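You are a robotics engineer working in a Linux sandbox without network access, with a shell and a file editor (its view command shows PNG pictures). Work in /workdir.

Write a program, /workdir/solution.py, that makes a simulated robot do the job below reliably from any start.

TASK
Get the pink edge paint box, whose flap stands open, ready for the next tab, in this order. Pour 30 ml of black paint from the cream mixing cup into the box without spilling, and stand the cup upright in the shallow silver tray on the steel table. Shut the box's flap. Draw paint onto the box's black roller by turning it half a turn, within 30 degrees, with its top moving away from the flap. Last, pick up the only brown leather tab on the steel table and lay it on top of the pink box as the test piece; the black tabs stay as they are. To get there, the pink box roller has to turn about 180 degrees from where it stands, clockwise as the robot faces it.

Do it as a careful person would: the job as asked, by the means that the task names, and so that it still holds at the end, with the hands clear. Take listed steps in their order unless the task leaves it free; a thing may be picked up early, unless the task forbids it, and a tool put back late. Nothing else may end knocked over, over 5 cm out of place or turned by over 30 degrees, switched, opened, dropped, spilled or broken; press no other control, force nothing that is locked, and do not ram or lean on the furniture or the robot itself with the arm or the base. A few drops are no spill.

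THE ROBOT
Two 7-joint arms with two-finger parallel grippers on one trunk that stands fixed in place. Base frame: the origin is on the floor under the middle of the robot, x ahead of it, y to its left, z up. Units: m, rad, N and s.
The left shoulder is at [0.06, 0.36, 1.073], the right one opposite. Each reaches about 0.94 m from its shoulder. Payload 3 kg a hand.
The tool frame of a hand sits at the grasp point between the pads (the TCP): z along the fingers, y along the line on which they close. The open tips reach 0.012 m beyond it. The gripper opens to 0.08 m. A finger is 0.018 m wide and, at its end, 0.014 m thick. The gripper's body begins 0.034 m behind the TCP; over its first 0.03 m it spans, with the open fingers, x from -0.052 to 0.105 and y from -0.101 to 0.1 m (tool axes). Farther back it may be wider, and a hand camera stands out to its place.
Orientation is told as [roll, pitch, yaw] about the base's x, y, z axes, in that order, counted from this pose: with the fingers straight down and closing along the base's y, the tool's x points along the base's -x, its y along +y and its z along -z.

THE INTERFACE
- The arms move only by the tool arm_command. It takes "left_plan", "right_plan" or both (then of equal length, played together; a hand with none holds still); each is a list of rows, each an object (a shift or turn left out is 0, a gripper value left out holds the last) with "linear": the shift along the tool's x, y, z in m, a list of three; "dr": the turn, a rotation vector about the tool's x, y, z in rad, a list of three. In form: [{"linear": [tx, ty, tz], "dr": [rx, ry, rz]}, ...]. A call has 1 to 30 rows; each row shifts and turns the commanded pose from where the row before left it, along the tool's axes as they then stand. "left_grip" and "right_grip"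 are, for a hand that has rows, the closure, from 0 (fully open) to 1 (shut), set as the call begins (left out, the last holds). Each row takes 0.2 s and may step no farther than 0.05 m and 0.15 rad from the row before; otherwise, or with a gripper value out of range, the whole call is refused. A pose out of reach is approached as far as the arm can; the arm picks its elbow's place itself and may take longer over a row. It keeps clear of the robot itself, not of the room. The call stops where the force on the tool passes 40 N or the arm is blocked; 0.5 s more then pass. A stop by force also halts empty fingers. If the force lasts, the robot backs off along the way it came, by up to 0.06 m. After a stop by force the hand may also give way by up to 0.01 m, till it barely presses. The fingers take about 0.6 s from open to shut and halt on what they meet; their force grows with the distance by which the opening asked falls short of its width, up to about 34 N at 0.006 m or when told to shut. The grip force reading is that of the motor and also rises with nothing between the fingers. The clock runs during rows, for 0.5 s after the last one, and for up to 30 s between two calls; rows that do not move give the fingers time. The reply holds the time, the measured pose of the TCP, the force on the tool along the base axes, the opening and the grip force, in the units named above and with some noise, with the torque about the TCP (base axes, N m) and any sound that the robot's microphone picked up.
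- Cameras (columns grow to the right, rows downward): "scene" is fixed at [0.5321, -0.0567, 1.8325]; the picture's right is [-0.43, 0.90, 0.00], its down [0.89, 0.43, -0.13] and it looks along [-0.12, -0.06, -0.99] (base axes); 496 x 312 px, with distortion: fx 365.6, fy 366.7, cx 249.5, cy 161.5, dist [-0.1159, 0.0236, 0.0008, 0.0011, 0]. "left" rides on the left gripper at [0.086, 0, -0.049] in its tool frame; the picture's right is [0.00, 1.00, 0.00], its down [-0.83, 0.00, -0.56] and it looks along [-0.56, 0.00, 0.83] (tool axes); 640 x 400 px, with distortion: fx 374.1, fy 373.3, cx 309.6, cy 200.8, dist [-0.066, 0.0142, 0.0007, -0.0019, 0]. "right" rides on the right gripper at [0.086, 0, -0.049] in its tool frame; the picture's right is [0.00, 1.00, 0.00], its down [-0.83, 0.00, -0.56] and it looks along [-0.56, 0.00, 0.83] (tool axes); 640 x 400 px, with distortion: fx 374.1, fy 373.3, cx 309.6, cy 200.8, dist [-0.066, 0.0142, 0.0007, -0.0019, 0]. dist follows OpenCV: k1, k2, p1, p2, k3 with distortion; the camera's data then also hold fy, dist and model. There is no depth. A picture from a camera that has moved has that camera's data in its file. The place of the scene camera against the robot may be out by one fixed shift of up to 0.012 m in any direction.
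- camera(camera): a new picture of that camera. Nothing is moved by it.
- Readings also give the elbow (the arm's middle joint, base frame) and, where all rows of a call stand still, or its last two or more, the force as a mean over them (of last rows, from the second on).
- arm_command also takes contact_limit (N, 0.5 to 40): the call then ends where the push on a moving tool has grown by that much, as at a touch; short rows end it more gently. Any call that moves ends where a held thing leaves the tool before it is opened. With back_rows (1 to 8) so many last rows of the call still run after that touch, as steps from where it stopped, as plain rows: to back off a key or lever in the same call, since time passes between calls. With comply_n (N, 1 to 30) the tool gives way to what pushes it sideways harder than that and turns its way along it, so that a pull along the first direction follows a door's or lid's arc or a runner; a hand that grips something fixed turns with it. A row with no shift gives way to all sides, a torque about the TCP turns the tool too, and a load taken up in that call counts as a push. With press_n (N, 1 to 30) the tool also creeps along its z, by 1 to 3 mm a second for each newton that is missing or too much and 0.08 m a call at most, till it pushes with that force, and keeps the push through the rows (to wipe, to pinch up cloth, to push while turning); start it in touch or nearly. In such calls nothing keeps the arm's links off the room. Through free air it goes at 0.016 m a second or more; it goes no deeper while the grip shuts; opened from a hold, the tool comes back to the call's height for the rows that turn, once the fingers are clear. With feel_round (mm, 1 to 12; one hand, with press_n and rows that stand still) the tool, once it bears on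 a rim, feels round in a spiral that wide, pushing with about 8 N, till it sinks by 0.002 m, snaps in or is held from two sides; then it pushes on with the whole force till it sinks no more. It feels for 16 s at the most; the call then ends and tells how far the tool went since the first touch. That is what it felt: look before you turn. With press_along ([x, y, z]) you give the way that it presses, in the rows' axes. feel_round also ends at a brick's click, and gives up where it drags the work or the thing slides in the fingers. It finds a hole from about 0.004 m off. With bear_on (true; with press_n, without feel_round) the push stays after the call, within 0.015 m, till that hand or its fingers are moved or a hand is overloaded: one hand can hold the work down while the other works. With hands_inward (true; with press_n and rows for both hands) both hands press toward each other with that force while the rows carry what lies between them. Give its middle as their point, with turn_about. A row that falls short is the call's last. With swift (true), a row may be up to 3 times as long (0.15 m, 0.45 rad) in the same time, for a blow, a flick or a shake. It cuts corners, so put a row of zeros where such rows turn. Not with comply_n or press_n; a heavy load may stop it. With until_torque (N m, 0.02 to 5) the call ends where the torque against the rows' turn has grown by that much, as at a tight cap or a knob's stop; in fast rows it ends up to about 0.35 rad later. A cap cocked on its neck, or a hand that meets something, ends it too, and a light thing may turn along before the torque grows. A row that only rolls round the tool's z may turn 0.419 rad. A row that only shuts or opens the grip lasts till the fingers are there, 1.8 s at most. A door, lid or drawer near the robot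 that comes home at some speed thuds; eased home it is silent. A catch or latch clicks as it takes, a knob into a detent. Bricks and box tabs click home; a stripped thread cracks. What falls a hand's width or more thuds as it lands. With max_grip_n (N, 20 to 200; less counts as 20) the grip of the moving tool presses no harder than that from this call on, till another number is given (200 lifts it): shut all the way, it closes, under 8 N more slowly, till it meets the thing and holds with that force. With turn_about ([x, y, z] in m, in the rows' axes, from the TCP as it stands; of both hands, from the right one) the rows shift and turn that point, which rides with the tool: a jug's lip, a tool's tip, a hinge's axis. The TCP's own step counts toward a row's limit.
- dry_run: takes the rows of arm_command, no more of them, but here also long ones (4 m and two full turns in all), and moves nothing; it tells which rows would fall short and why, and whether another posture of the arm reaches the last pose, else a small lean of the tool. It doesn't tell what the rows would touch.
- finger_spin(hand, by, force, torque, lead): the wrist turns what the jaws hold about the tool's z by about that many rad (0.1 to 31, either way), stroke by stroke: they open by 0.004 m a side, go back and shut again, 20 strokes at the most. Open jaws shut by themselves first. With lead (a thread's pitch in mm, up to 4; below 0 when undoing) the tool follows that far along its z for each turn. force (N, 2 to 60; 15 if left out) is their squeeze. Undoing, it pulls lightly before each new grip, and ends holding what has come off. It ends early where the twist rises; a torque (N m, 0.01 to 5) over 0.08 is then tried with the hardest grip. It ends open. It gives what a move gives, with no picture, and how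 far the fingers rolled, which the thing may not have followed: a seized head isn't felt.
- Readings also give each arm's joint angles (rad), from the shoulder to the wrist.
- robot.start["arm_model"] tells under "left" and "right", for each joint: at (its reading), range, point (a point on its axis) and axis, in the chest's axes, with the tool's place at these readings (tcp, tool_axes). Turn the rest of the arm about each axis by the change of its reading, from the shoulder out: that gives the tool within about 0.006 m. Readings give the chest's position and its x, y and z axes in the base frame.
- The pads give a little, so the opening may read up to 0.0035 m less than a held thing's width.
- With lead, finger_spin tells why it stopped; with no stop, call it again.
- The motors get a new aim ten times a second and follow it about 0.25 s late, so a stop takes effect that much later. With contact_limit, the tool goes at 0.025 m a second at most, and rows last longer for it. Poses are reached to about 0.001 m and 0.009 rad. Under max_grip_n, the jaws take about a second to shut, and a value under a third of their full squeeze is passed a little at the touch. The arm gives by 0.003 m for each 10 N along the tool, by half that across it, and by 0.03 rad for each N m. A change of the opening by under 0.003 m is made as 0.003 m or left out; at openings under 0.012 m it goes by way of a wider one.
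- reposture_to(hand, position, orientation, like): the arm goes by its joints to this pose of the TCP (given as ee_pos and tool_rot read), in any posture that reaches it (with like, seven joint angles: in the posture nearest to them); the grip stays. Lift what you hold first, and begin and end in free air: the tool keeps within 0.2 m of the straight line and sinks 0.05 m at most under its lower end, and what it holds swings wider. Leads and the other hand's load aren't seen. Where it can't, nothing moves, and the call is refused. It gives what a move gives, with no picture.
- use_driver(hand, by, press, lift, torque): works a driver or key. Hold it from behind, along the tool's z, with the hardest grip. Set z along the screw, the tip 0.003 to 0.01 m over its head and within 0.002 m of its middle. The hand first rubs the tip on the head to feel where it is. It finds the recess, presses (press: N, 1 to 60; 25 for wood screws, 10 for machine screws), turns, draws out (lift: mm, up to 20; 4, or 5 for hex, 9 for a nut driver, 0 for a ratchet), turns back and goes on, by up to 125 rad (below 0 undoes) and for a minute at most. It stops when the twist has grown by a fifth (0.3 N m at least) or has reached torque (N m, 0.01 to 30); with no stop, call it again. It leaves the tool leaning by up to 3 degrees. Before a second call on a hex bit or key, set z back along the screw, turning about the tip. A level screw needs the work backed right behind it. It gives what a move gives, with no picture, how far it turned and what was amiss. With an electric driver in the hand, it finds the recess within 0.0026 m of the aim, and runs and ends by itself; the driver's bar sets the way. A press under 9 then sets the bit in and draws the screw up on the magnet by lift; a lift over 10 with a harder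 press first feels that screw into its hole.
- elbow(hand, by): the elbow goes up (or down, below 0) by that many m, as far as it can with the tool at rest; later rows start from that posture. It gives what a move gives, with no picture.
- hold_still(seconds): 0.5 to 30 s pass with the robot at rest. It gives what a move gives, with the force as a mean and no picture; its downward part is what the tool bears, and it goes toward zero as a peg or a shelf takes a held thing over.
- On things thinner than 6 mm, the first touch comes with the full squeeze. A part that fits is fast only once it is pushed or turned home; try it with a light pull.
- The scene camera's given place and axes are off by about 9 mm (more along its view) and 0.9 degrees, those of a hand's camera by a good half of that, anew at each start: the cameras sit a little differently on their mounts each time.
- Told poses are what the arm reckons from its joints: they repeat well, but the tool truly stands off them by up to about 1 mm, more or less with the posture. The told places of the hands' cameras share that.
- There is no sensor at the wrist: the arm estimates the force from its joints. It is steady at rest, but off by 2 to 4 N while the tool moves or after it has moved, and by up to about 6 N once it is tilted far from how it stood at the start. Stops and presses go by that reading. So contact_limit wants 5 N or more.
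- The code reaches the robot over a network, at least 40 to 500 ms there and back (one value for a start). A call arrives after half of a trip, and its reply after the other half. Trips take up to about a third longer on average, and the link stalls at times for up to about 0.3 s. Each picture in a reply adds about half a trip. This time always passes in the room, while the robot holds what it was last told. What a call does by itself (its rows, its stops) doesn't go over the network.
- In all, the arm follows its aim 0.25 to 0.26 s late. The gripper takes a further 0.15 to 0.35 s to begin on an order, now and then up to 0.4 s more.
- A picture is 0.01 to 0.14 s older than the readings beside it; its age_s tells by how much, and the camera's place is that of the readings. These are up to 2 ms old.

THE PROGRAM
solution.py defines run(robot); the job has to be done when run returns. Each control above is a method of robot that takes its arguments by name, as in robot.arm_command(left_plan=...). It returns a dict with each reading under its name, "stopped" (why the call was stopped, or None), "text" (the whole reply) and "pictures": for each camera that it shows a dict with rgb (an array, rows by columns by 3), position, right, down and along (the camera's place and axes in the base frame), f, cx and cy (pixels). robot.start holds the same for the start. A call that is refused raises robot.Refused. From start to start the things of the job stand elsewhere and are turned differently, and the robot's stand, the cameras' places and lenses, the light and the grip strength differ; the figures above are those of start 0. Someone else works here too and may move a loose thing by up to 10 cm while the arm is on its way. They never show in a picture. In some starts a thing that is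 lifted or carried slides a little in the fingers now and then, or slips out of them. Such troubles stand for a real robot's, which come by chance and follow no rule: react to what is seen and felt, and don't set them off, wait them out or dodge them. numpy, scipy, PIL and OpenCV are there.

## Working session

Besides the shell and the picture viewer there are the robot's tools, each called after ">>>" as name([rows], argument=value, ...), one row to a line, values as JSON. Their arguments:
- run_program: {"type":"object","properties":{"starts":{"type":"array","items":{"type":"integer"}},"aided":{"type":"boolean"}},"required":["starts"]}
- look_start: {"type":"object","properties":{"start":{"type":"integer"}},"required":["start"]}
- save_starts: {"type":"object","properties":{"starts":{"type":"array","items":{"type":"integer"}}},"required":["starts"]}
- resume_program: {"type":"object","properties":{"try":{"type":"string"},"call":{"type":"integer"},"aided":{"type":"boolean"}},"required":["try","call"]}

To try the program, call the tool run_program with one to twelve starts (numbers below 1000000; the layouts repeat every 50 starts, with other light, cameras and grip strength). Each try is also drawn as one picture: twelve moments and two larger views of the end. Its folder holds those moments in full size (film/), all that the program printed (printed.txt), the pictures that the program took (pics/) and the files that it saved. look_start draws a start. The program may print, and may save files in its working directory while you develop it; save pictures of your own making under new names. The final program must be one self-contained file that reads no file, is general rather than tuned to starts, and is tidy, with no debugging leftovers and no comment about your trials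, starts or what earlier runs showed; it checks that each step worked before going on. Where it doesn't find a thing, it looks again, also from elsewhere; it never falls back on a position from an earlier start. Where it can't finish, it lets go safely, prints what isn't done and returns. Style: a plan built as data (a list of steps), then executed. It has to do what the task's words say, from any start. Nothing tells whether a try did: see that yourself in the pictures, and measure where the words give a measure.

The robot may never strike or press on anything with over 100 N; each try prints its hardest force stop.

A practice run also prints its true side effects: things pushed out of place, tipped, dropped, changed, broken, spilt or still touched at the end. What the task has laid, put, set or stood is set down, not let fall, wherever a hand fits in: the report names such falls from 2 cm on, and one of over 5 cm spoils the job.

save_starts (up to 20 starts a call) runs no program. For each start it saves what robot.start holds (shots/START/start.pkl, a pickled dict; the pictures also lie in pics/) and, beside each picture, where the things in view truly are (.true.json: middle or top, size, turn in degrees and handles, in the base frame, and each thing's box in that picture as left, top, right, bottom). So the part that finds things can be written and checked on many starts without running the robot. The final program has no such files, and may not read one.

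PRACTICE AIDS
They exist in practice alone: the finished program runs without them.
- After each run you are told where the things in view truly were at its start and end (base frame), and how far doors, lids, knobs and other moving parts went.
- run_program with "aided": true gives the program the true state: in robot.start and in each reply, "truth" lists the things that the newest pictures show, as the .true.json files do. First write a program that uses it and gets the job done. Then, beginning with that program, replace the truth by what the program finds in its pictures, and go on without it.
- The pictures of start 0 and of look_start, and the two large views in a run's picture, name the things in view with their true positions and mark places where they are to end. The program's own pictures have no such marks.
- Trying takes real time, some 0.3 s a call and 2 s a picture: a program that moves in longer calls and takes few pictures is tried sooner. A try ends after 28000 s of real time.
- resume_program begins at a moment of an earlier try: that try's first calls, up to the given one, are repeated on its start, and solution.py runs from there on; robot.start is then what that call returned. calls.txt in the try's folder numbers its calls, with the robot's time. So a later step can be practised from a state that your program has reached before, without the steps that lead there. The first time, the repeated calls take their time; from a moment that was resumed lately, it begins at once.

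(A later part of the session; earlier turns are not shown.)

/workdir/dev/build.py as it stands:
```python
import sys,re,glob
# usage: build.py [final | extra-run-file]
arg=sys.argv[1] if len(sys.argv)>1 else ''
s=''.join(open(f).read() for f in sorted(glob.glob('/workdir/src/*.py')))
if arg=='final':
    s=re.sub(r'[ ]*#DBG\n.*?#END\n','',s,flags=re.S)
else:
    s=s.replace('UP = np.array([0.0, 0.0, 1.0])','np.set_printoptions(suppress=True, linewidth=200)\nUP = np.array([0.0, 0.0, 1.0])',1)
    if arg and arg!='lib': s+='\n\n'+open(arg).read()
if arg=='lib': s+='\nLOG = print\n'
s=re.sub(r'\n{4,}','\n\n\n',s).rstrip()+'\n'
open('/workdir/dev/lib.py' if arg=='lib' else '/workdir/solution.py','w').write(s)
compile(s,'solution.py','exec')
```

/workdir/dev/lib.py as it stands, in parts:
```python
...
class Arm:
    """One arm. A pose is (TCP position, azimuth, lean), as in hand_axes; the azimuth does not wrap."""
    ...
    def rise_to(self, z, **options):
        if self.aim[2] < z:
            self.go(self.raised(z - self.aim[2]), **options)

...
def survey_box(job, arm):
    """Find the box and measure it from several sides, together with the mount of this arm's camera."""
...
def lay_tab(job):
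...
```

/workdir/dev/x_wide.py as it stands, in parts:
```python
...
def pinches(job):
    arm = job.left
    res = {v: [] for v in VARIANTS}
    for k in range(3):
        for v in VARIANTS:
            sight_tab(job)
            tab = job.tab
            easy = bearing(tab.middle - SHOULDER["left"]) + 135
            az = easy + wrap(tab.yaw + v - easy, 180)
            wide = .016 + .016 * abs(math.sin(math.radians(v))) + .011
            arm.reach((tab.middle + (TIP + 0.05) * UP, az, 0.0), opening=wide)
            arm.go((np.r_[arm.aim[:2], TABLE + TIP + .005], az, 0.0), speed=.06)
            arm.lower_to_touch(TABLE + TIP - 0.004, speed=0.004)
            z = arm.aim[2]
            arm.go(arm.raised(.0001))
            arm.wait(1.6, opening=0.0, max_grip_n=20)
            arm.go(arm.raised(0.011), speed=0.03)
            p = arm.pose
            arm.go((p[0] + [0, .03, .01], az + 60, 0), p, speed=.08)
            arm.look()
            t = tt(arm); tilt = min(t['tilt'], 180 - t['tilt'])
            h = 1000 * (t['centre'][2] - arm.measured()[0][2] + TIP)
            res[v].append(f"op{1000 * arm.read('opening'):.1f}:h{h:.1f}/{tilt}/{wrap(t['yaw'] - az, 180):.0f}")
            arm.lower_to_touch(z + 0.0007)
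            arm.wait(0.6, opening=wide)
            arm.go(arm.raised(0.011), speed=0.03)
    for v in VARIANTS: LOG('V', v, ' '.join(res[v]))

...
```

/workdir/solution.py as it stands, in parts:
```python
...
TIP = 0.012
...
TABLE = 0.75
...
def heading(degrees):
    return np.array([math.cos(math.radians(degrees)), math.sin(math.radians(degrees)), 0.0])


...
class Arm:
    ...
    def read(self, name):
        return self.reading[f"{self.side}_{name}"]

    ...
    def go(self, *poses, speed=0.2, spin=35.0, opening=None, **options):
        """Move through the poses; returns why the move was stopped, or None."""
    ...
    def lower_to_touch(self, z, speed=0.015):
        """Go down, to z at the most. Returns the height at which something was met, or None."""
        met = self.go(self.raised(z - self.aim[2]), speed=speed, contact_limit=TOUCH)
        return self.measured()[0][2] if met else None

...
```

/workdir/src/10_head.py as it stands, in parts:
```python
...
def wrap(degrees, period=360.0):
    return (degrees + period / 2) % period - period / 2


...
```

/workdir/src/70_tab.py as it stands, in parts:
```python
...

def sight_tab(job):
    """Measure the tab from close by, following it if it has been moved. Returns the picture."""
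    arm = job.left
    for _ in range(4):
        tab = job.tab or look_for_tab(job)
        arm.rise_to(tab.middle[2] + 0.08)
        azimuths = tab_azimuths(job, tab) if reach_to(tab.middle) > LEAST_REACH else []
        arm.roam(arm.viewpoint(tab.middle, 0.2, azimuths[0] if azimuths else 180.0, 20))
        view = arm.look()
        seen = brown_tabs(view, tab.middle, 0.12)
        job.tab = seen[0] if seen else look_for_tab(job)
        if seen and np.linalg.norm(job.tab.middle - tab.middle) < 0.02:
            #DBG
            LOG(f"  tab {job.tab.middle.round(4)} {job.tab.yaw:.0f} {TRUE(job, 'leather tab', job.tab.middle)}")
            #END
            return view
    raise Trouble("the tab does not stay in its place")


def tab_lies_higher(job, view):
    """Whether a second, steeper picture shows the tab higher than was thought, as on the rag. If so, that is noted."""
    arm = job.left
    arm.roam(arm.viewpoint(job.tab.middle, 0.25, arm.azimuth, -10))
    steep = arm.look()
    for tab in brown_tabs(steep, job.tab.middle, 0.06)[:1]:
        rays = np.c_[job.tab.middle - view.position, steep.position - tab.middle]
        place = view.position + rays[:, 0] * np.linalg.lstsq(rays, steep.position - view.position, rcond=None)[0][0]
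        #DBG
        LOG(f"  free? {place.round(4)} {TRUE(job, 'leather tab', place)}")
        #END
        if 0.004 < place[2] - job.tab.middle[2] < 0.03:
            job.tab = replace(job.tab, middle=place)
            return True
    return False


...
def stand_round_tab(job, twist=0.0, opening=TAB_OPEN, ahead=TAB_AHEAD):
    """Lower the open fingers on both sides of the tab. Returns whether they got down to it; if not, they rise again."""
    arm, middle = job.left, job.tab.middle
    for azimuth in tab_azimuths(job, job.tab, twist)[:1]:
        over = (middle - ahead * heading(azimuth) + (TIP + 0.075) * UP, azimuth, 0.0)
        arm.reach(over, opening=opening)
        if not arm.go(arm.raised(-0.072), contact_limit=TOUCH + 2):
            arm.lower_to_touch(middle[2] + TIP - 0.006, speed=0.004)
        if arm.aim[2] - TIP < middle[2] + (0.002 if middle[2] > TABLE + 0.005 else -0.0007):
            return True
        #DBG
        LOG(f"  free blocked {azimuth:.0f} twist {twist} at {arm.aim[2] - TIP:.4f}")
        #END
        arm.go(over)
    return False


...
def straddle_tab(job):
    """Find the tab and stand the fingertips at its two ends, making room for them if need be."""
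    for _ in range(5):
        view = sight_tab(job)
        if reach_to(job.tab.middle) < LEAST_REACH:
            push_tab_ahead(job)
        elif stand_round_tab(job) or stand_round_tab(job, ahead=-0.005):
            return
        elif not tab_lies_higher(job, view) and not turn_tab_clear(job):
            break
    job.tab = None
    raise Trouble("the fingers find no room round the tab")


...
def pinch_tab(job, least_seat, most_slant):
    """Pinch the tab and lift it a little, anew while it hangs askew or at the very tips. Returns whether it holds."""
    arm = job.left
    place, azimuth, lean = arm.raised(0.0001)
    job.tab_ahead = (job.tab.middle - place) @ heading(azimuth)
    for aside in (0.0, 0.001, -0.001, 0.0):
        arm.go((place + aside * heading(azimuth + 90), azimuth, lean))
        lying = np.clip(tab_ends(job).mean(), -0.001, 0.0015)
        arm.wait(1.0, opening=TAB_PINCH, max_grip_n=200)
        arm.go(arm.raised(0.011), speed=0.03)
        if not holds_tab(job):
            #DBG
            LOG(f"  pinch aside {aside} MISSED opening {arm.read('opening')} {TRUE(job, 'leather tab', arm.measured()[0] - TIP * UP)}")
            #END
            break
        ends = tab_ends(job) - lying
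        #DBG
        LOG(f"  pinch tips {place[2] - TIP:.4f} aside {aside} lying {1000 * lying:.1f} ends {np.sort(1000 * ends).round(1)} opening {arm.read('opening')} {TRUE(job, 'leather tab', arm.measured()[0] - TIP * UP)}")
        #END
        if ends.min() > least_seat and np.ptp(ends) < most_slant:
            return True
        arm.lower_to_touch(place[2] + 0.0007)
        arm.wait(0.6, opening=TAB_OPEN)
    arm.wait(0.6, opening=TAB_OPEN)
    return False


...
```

View /tmp/m424.png

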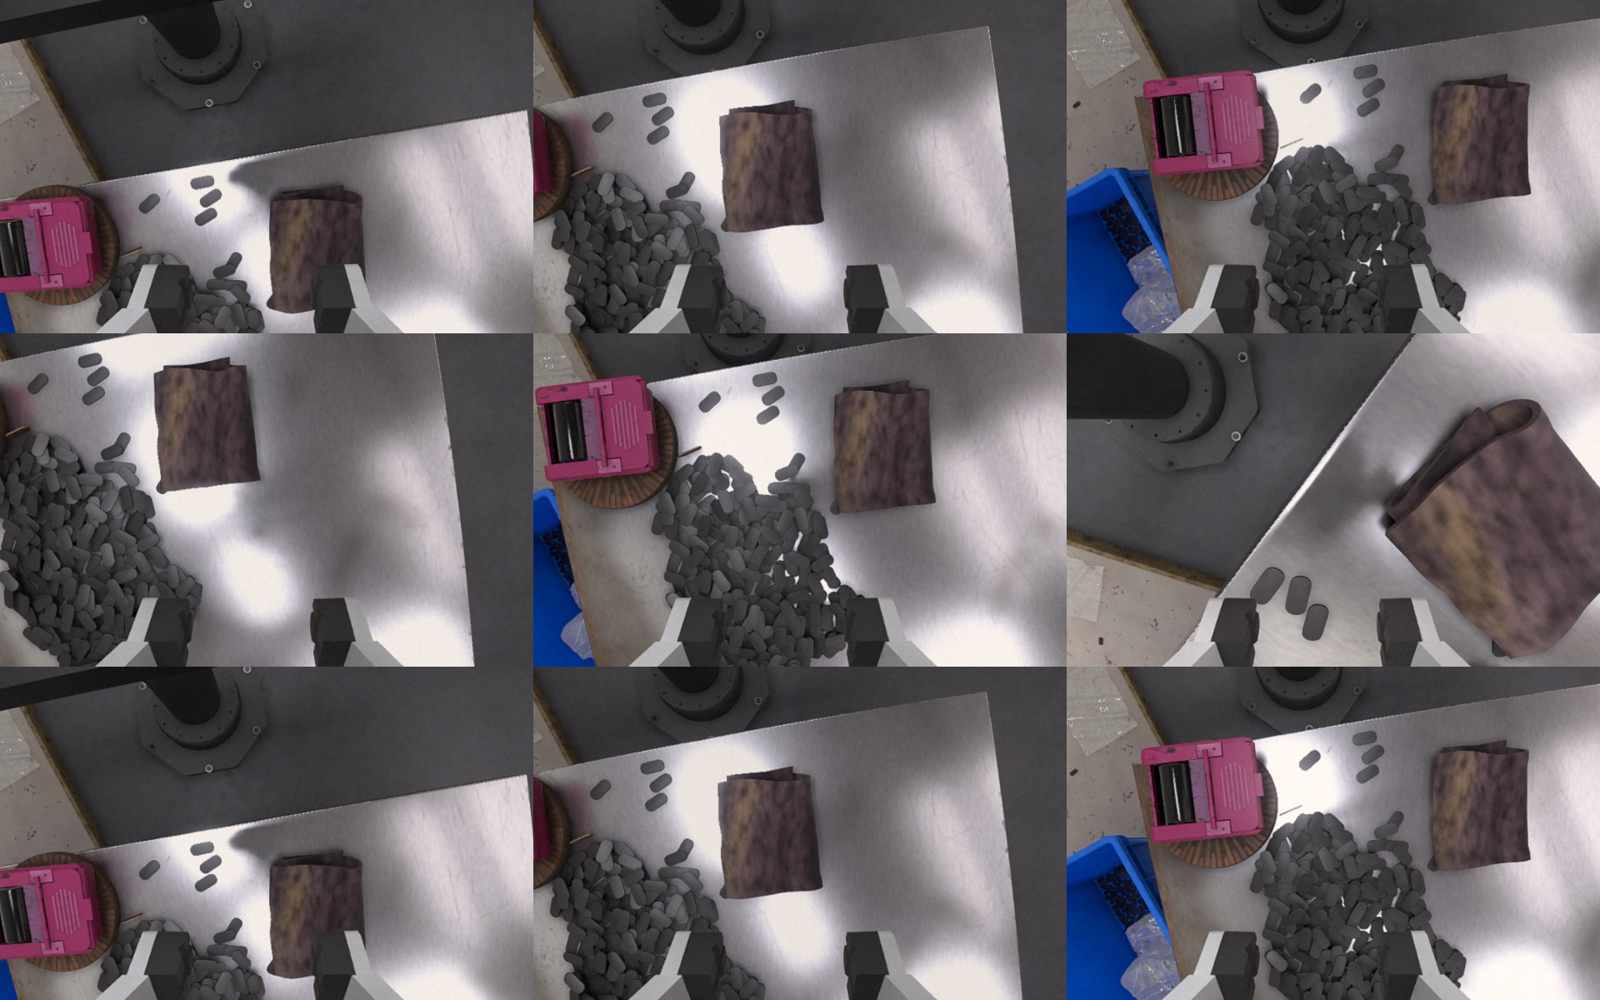

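```bash
cd /workdir && python - <<'E'
p='src/70_tab.py'; s=open(p).read()
def rep(a,b):
    global s
    assert s.count(a)==1,(a,s.count(a)); s=s.replace(a,b)
rep('''def tab_lies_higher(job, view):
    """Whether a second, steeper picture shows the tab higher than was thought, as on the rag. If so, that is noted."""
    arm = job.left
''','''def tab_lies_higher(job):
    """Whether two new pictures show the tab higher than was thought, as on the rag. If so, that is noted."""
    arm, view = job.left, sight_tab(job)
''')
rep('''        view = sight_tab(job)
        if reach_to''','''        sight_tab(job)
        if reach_to''')
rep("not tab_lies_higher(job, view) and","not tab_lies_higher(job) and")
rep("arm.lower_to_touch(middle[2] + TIP - 0.006, speed=0.004)","arm.lower_to_touch(TABLE + TIP - 0.004, speed=0.004)")
rep('''    for aside in (0.0, 0.001, -0.001, 0.0):
        arm.go((place + aside * heading(azimuth + 90), azimuth, lean))
''','''    for _ in range(4):
        arm.go((place, azimuth, lean))
''')
rep("pinch aside {aside} MISSED","pinch MISSED")
rep(" aside {aside} lying"," lying")
open(p,'w').write(s)
E
python dev/build.py; grep -n "def straddle_tab" -A14 solution.py
```

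```text
1231:def straddle_tab(job):
1232-    """Find the tab and stand the fingertips at its two ends, making room for them if need be."""
1233-    for _ in range(5):
1234-        sight_tab(job)
1235-        if reach_to(job.tab.middle) < LEAST_REACH:
1236-            push_tab_ahead(job)
1237-        elif stand_round_tab(job) or stand_round_tab(job, ahead=-0.005):
1238-            return
1239-        elif not tab_lies_higher(job) and not turn_tab_clear(job):
1240-            break
1241-    job.tab = None
1242-    raise Trouble("the fingers find no room round the tab")
1243-
1244-
1245-def tab_ends(job):
```

```bash
cd /workdir && ls dev/x_*.py; cat dev/x_hold5.py | head -40; grep -l "flap=0\|FLAP_OPEN" dev/x_*.py; sed -n 228,240p runs/062_start426/calls.txt
```

```text
dev/x_dip.py
dev/x_drag.py
dev/x_drop.py
dev/x_dry.py
dev/x_hold.py
dev/x_hold2.py
dev/x_hold3.py
dev/x_hold4.py
dev/x_hold5.py
dev/x_pinch.py
dev/x_pinch2.py
dev/x_pinch3.py
dev/x_pour.py
dev/x_push.py
dev/x_tab.py
dev/x_top.py
dev/x_why.py
dev/x_wide.py

def hold_test(job):
    arm, kept = job.left, False
    home = None
    for k in range(14):
        straddle_tab(job)
        home = job.tab.middle if home is None else home
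        if np.linalg.norm(job.tab.middle - home) > 0.08 and job.tab.middle[1] < home[1]:
            LOG("  hold far", job.tab.middle.round(3))
            return
        place, azimuth, lean = arm.raised(0.0001)
        job.tab_ahead = (job.tab.middle - place) @ heading(azimuth)
        for again in (0, 1):
            arm.go((place, azimuth, lean))
            lying = np.clip(tab_ends(job).mean(), -0.001, 0.0015)
            arm.wait(1.0, opening=TAB_PINCH, max_grip_n=200)
            arm.go(arm.raised(0.011), speed=0.03)
            kept = holds_tab(job)
            line = f"  hold {again} "
            if kept:
                ends = np.sort(1000 * (tab_ends(job) - lying))
                line += f"ends {ends[0]:.1f} {ends[1]:.1f} {arm.read('opening')}"
                back = arm.pose
                up = arm.raised(CARRY_HEIGHT + TIP - arm.aim[2])
                easy = bearing(place - SHOULDER["left"]) + 135
                arm.go(up, (up[0] + [0.16, 0.02, 0.02], azimuth + math.copysign(40, easy - azimuth), 0.0), up, back, speed=0.22, spin=42)
                kept = holds_tab(job)
                if kept:
                    ends = np.sort(1000 * (tab_ends(job) - lying))
                    line += f" after {ends[0]:.1f} {ends[1]:.1f}"
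                    arm.lower_to_touch(place[2] + 0.0007)
                else:
                    line += " DROP"
            else:
                line += f"missed {arm.read('opening')}"
            LOG(line)
            arm.wait(0.6, opening=TAB_OPEN, max_grip_n=200)
            if not kept:
                break

228 404.3 s camera
229 406.3 s arm_command
230 408.2 s arm_command
231 409.4 s arm_command
232 409.9 s camera
233 412.4 s arm_command
234 413.8 s arm_command
235 415.7 s arm_command
236 417.1 s arm_command
237 418.6 s arm_command
238 419.0 s camera
239 420.4 s arm_command
240 420.9 s camera
```

```bash
cd /workdir && cat dev/x_tab.py; cat > dev/x_resume.py <<'E'

def run(robot):
    class J(Job):
        def __init__(self, robot):
            self.robot = robot
            self.left, self.right = Arm(robot, "left"), Arm(robot, "right")
            self.box = self.tray = self.tab = self.cup_in_hand = self.cup_stood = self.full = None
            self.rolled = self.tab_ahead = 0.0
    global FLAP_OPEN
    FLAP_OPEN = 0.0
    job = J(robot)
    job.right.azimuth = 285 + wrap(job.right.azimuth - 285)
    job.left.rise_to(0.95)
    survey_box(job, job.left)
    job.box = replace(job.box, flap=0.0)
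    for _ in range(3):
        try:
            lay_tab(job)
            print("Done")
            return
        except Trouble as t:
            print(t)
E
python dev/build.py dev/x_resume.py
```

```text
def shut(job): job.box = replace(job.box)
PLAN = [PLAN[0], PLAN[1], ("watch", lambda job: watch_box(job, job.right), 1), PLAN[5], PLAN[7]]
```

>>> resume_program(try="062_start426", call=236)

```text
start 426: the program ran to its end; ended at 573 s after 79 calls; force stops 1, the hardest at 40 N; side effects: none; picture: runs/064_start426/film.png
truly, at the start (base frame, m): mixing cup middle [0.59, -0.18, 0.795], turned -90.0 degrees; edge paint box middle [0.41, -0.144, 0.788], turned -95.0 degrees; drying tray middle [0.75, -0.195, 0.758], turned 0.0 degrees; pink paint box flap middle [0.41, -0.145, 0.838], turned to 115.0 degrees (shut 0.0, open 115.0); pink box roller middle [0.408, -0.174, 0.794], turned to 0.0 degrees (shut 0.0, open 360.0); leather tab middle [0.448, 0.297, 0.751], turned 89.0 degrees; leather tab middle [0.569, 0.092, 0.758], turned 1.0 degrees; leather tab middle [0.595, 0.08, 0.758], turned -39.0 degrees; leather tab middle [0.622, 0.09, 0.758], turned -68.0 degrees; leather tab middle [0.566, 0.082, 0.756], turned -33.0 degrees; leather tab middle [0.559, 0.073, 0.757], turned 5.0 degrees; leather tab middle [0.611, 0.09, 0.756], turned 33.0 degrees; leather tab middle [0.576, 0.097, 0.753], turned 3.0 degrees; leather tab middle [0.566, 0.076, 0.754], turned 3.0 degrees; leather tab middle [0.611, 0.06, 0.757], turned 51.0 degrees; leather tab middle [0.558, 0.051, 0.758], turned -36.0 degrees
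truly, at the end (base frame, m): mixing cup middle [0.723, -0.208, 0.797], turned -79.0 degrees; edge paint box middle [0.411, -0.144, 0.788], turned -95.0 degrees; drying tray middle [0.75, -0.195, 0.758], turned 0.0 degrees; pink paint box flap middle [0.414, -0.103, 0.807], turned to -0.0 degrees (shut 0.0, open 115.0); pink box roller middle [0.408, -0.174, 0.794], turned to 183.4 degrees (shut 0.0, open 360.0); leather tab middle [0.413, -0.116, 0.809], turned -4.0 degrees; wiping rag middle [0.485, 0.193, 0.76], its own corners [[0.407, 0.238, 0.759], [0.412, 0.138, 0.76], [0.561, 0.123, 0.758], [0.552, 0.213, 0.759]], 40% lying open; leather tab middle [0.549, 0.125, 0.751], turned -45.0 degrees; leather tab middle [0.489, 0.078, 0.751], turned -40.0 degrees
truly, parts that move: pink paint box flap turns from 0 (shut) to 115 (open) degrees: 115 at the start, -0 to 115 on the way, -0 at the end; pink box roller turns from 0 (shut) to 360 (open) degrees: 0 at the start, 0 to 183.4 on the way, 183.4 at the end
Done
```

```bash
cd /workdir && grep -E "MISS|free|pinch|  tab " runs/064_start426/log.txt | sed -E 's/ q \[[^]]*\]//' | cut -c1-220; grep -c MISS runs/062_start426/log.txt; grep "MISS stop" runs/062_start426/log.txt | sed -E 's/ q \[[^]]*\]//' | grep -v "as much as was asked" | cut -c1-240 | head
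```

```text
  tab [0.4506 0.2766 0.752 ] 88 
l t=448.3 [0.4546 0.2764 0.767 ] az 178 ln 0.0 err [ 0.2 -0.6  1.8] 0.3 F [1.2, 0.5, 1.4] op 0.0422 MISS stopped in row 2 (left hand): the force on the tool changed by as much as was asked; the c
  free blocked 178 twist 0.0 at 0.7568
l t=455.1 [0.4456 0.2772 0.7666] az 178 ln 0.0 err [ 0.4 -0.2  2.5] 0.4 F [0.7, 0.7, 1.1] op 0.0422 MISS stopped in row 2 (left hand): the force on the tool changed by as much as was asked; the c
  free blocked 178 twist 0.0 at 0.7571
  tab [0.4506 0.2766 0.752 ] 88 
  free? [0.4505 0.2766 0.7521] 
l t=471.8 [0.4476 0.274  0.758 ] az 43 ln 0.0 err [ 0.4 -0.4 10.8] 0.2 F [-0.1, 0.9, 1.2] op 0.0422 MISS stopped in row 4 (left hand): the force on the tool changed by as much as was asked; the c
  free blocked 43 twist 45 at 0.7568
l t=480.9 [0.4531 0.2739 0.7668] az 133 ln 0.0 err [-0.   0.2  2.2] 0.4 F [1.2, -0.1, 0.7] op 0.0422 MISS stopped in row 2 (left hand): the force on the tool changed by as much as was asked; the c
  free blocked 133 twist -45 at 0.7570
l t=491.5 [0.4504 0.2726 0.758 ] az 88 ln 0.0 err [-0.1  0.2  4.5] 0.3 F [0.5, 1.4, -1.6] op 0.0422 MISS stopped in row 10 (left hand): the force on the tool changed by as much as was asked; the 
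l t=501.2 [0.4504 0.2762 0.758 ] az 88 ln 0.0 err [ 0.2 -0.   4.6] 0.3 F [2.2, 0.6, -1.3] op 0.0251 MISS stopped in row 9 (left hand): the force on the tool changed by as much as was asked; the c
  free turned by 90 
  tab [0.4504 0.2764 0.752 ] 173 
l t=526.7 [0.4501 0.2723 0.758 ] az 83 ln 0.0 err [-0.2 -0.   4.5] 0.3 F [1.7, 0.1, -1.5] op 0.0422 MISS stopped in row 10 (left hand): the force on the tool changed by as much as was asked; the 
  pinch tips 0.7506 lying 1.0 ends [1.7 2.9] opening 0.0301 
  pinch tips 0.7506 lying 0.9 ends [-1.  -0.6] opening 0.0301 
  pinch tips 0.7506 lying -1.0 ends [2.6 2.9] opening 0.0301 
l t=561.1 [ 0.4123 -0.122   0.815 ] az 86 ln 0.0 err [0.1 0.1 5.6] 0.3 F [2.6, 0.8, -0.6] op 0.0301 MISS stopped in row 10 (left hand): the force on the tool changed by as much as was asked; the 
54
l t=283.7 [0.4531 0.2973 0.758 ] az 179 ln 0.0 err [-0.1  0.1  4.5] 0.3 F [0.4, 0.7, -1.7] op 0.0422 MISS stopped in row 8 (left hand): the force on the tool passed its limit at 40 N (the readings
```

```bash
cd /workdir && python dev/build.py
```

```text
(no output)
```

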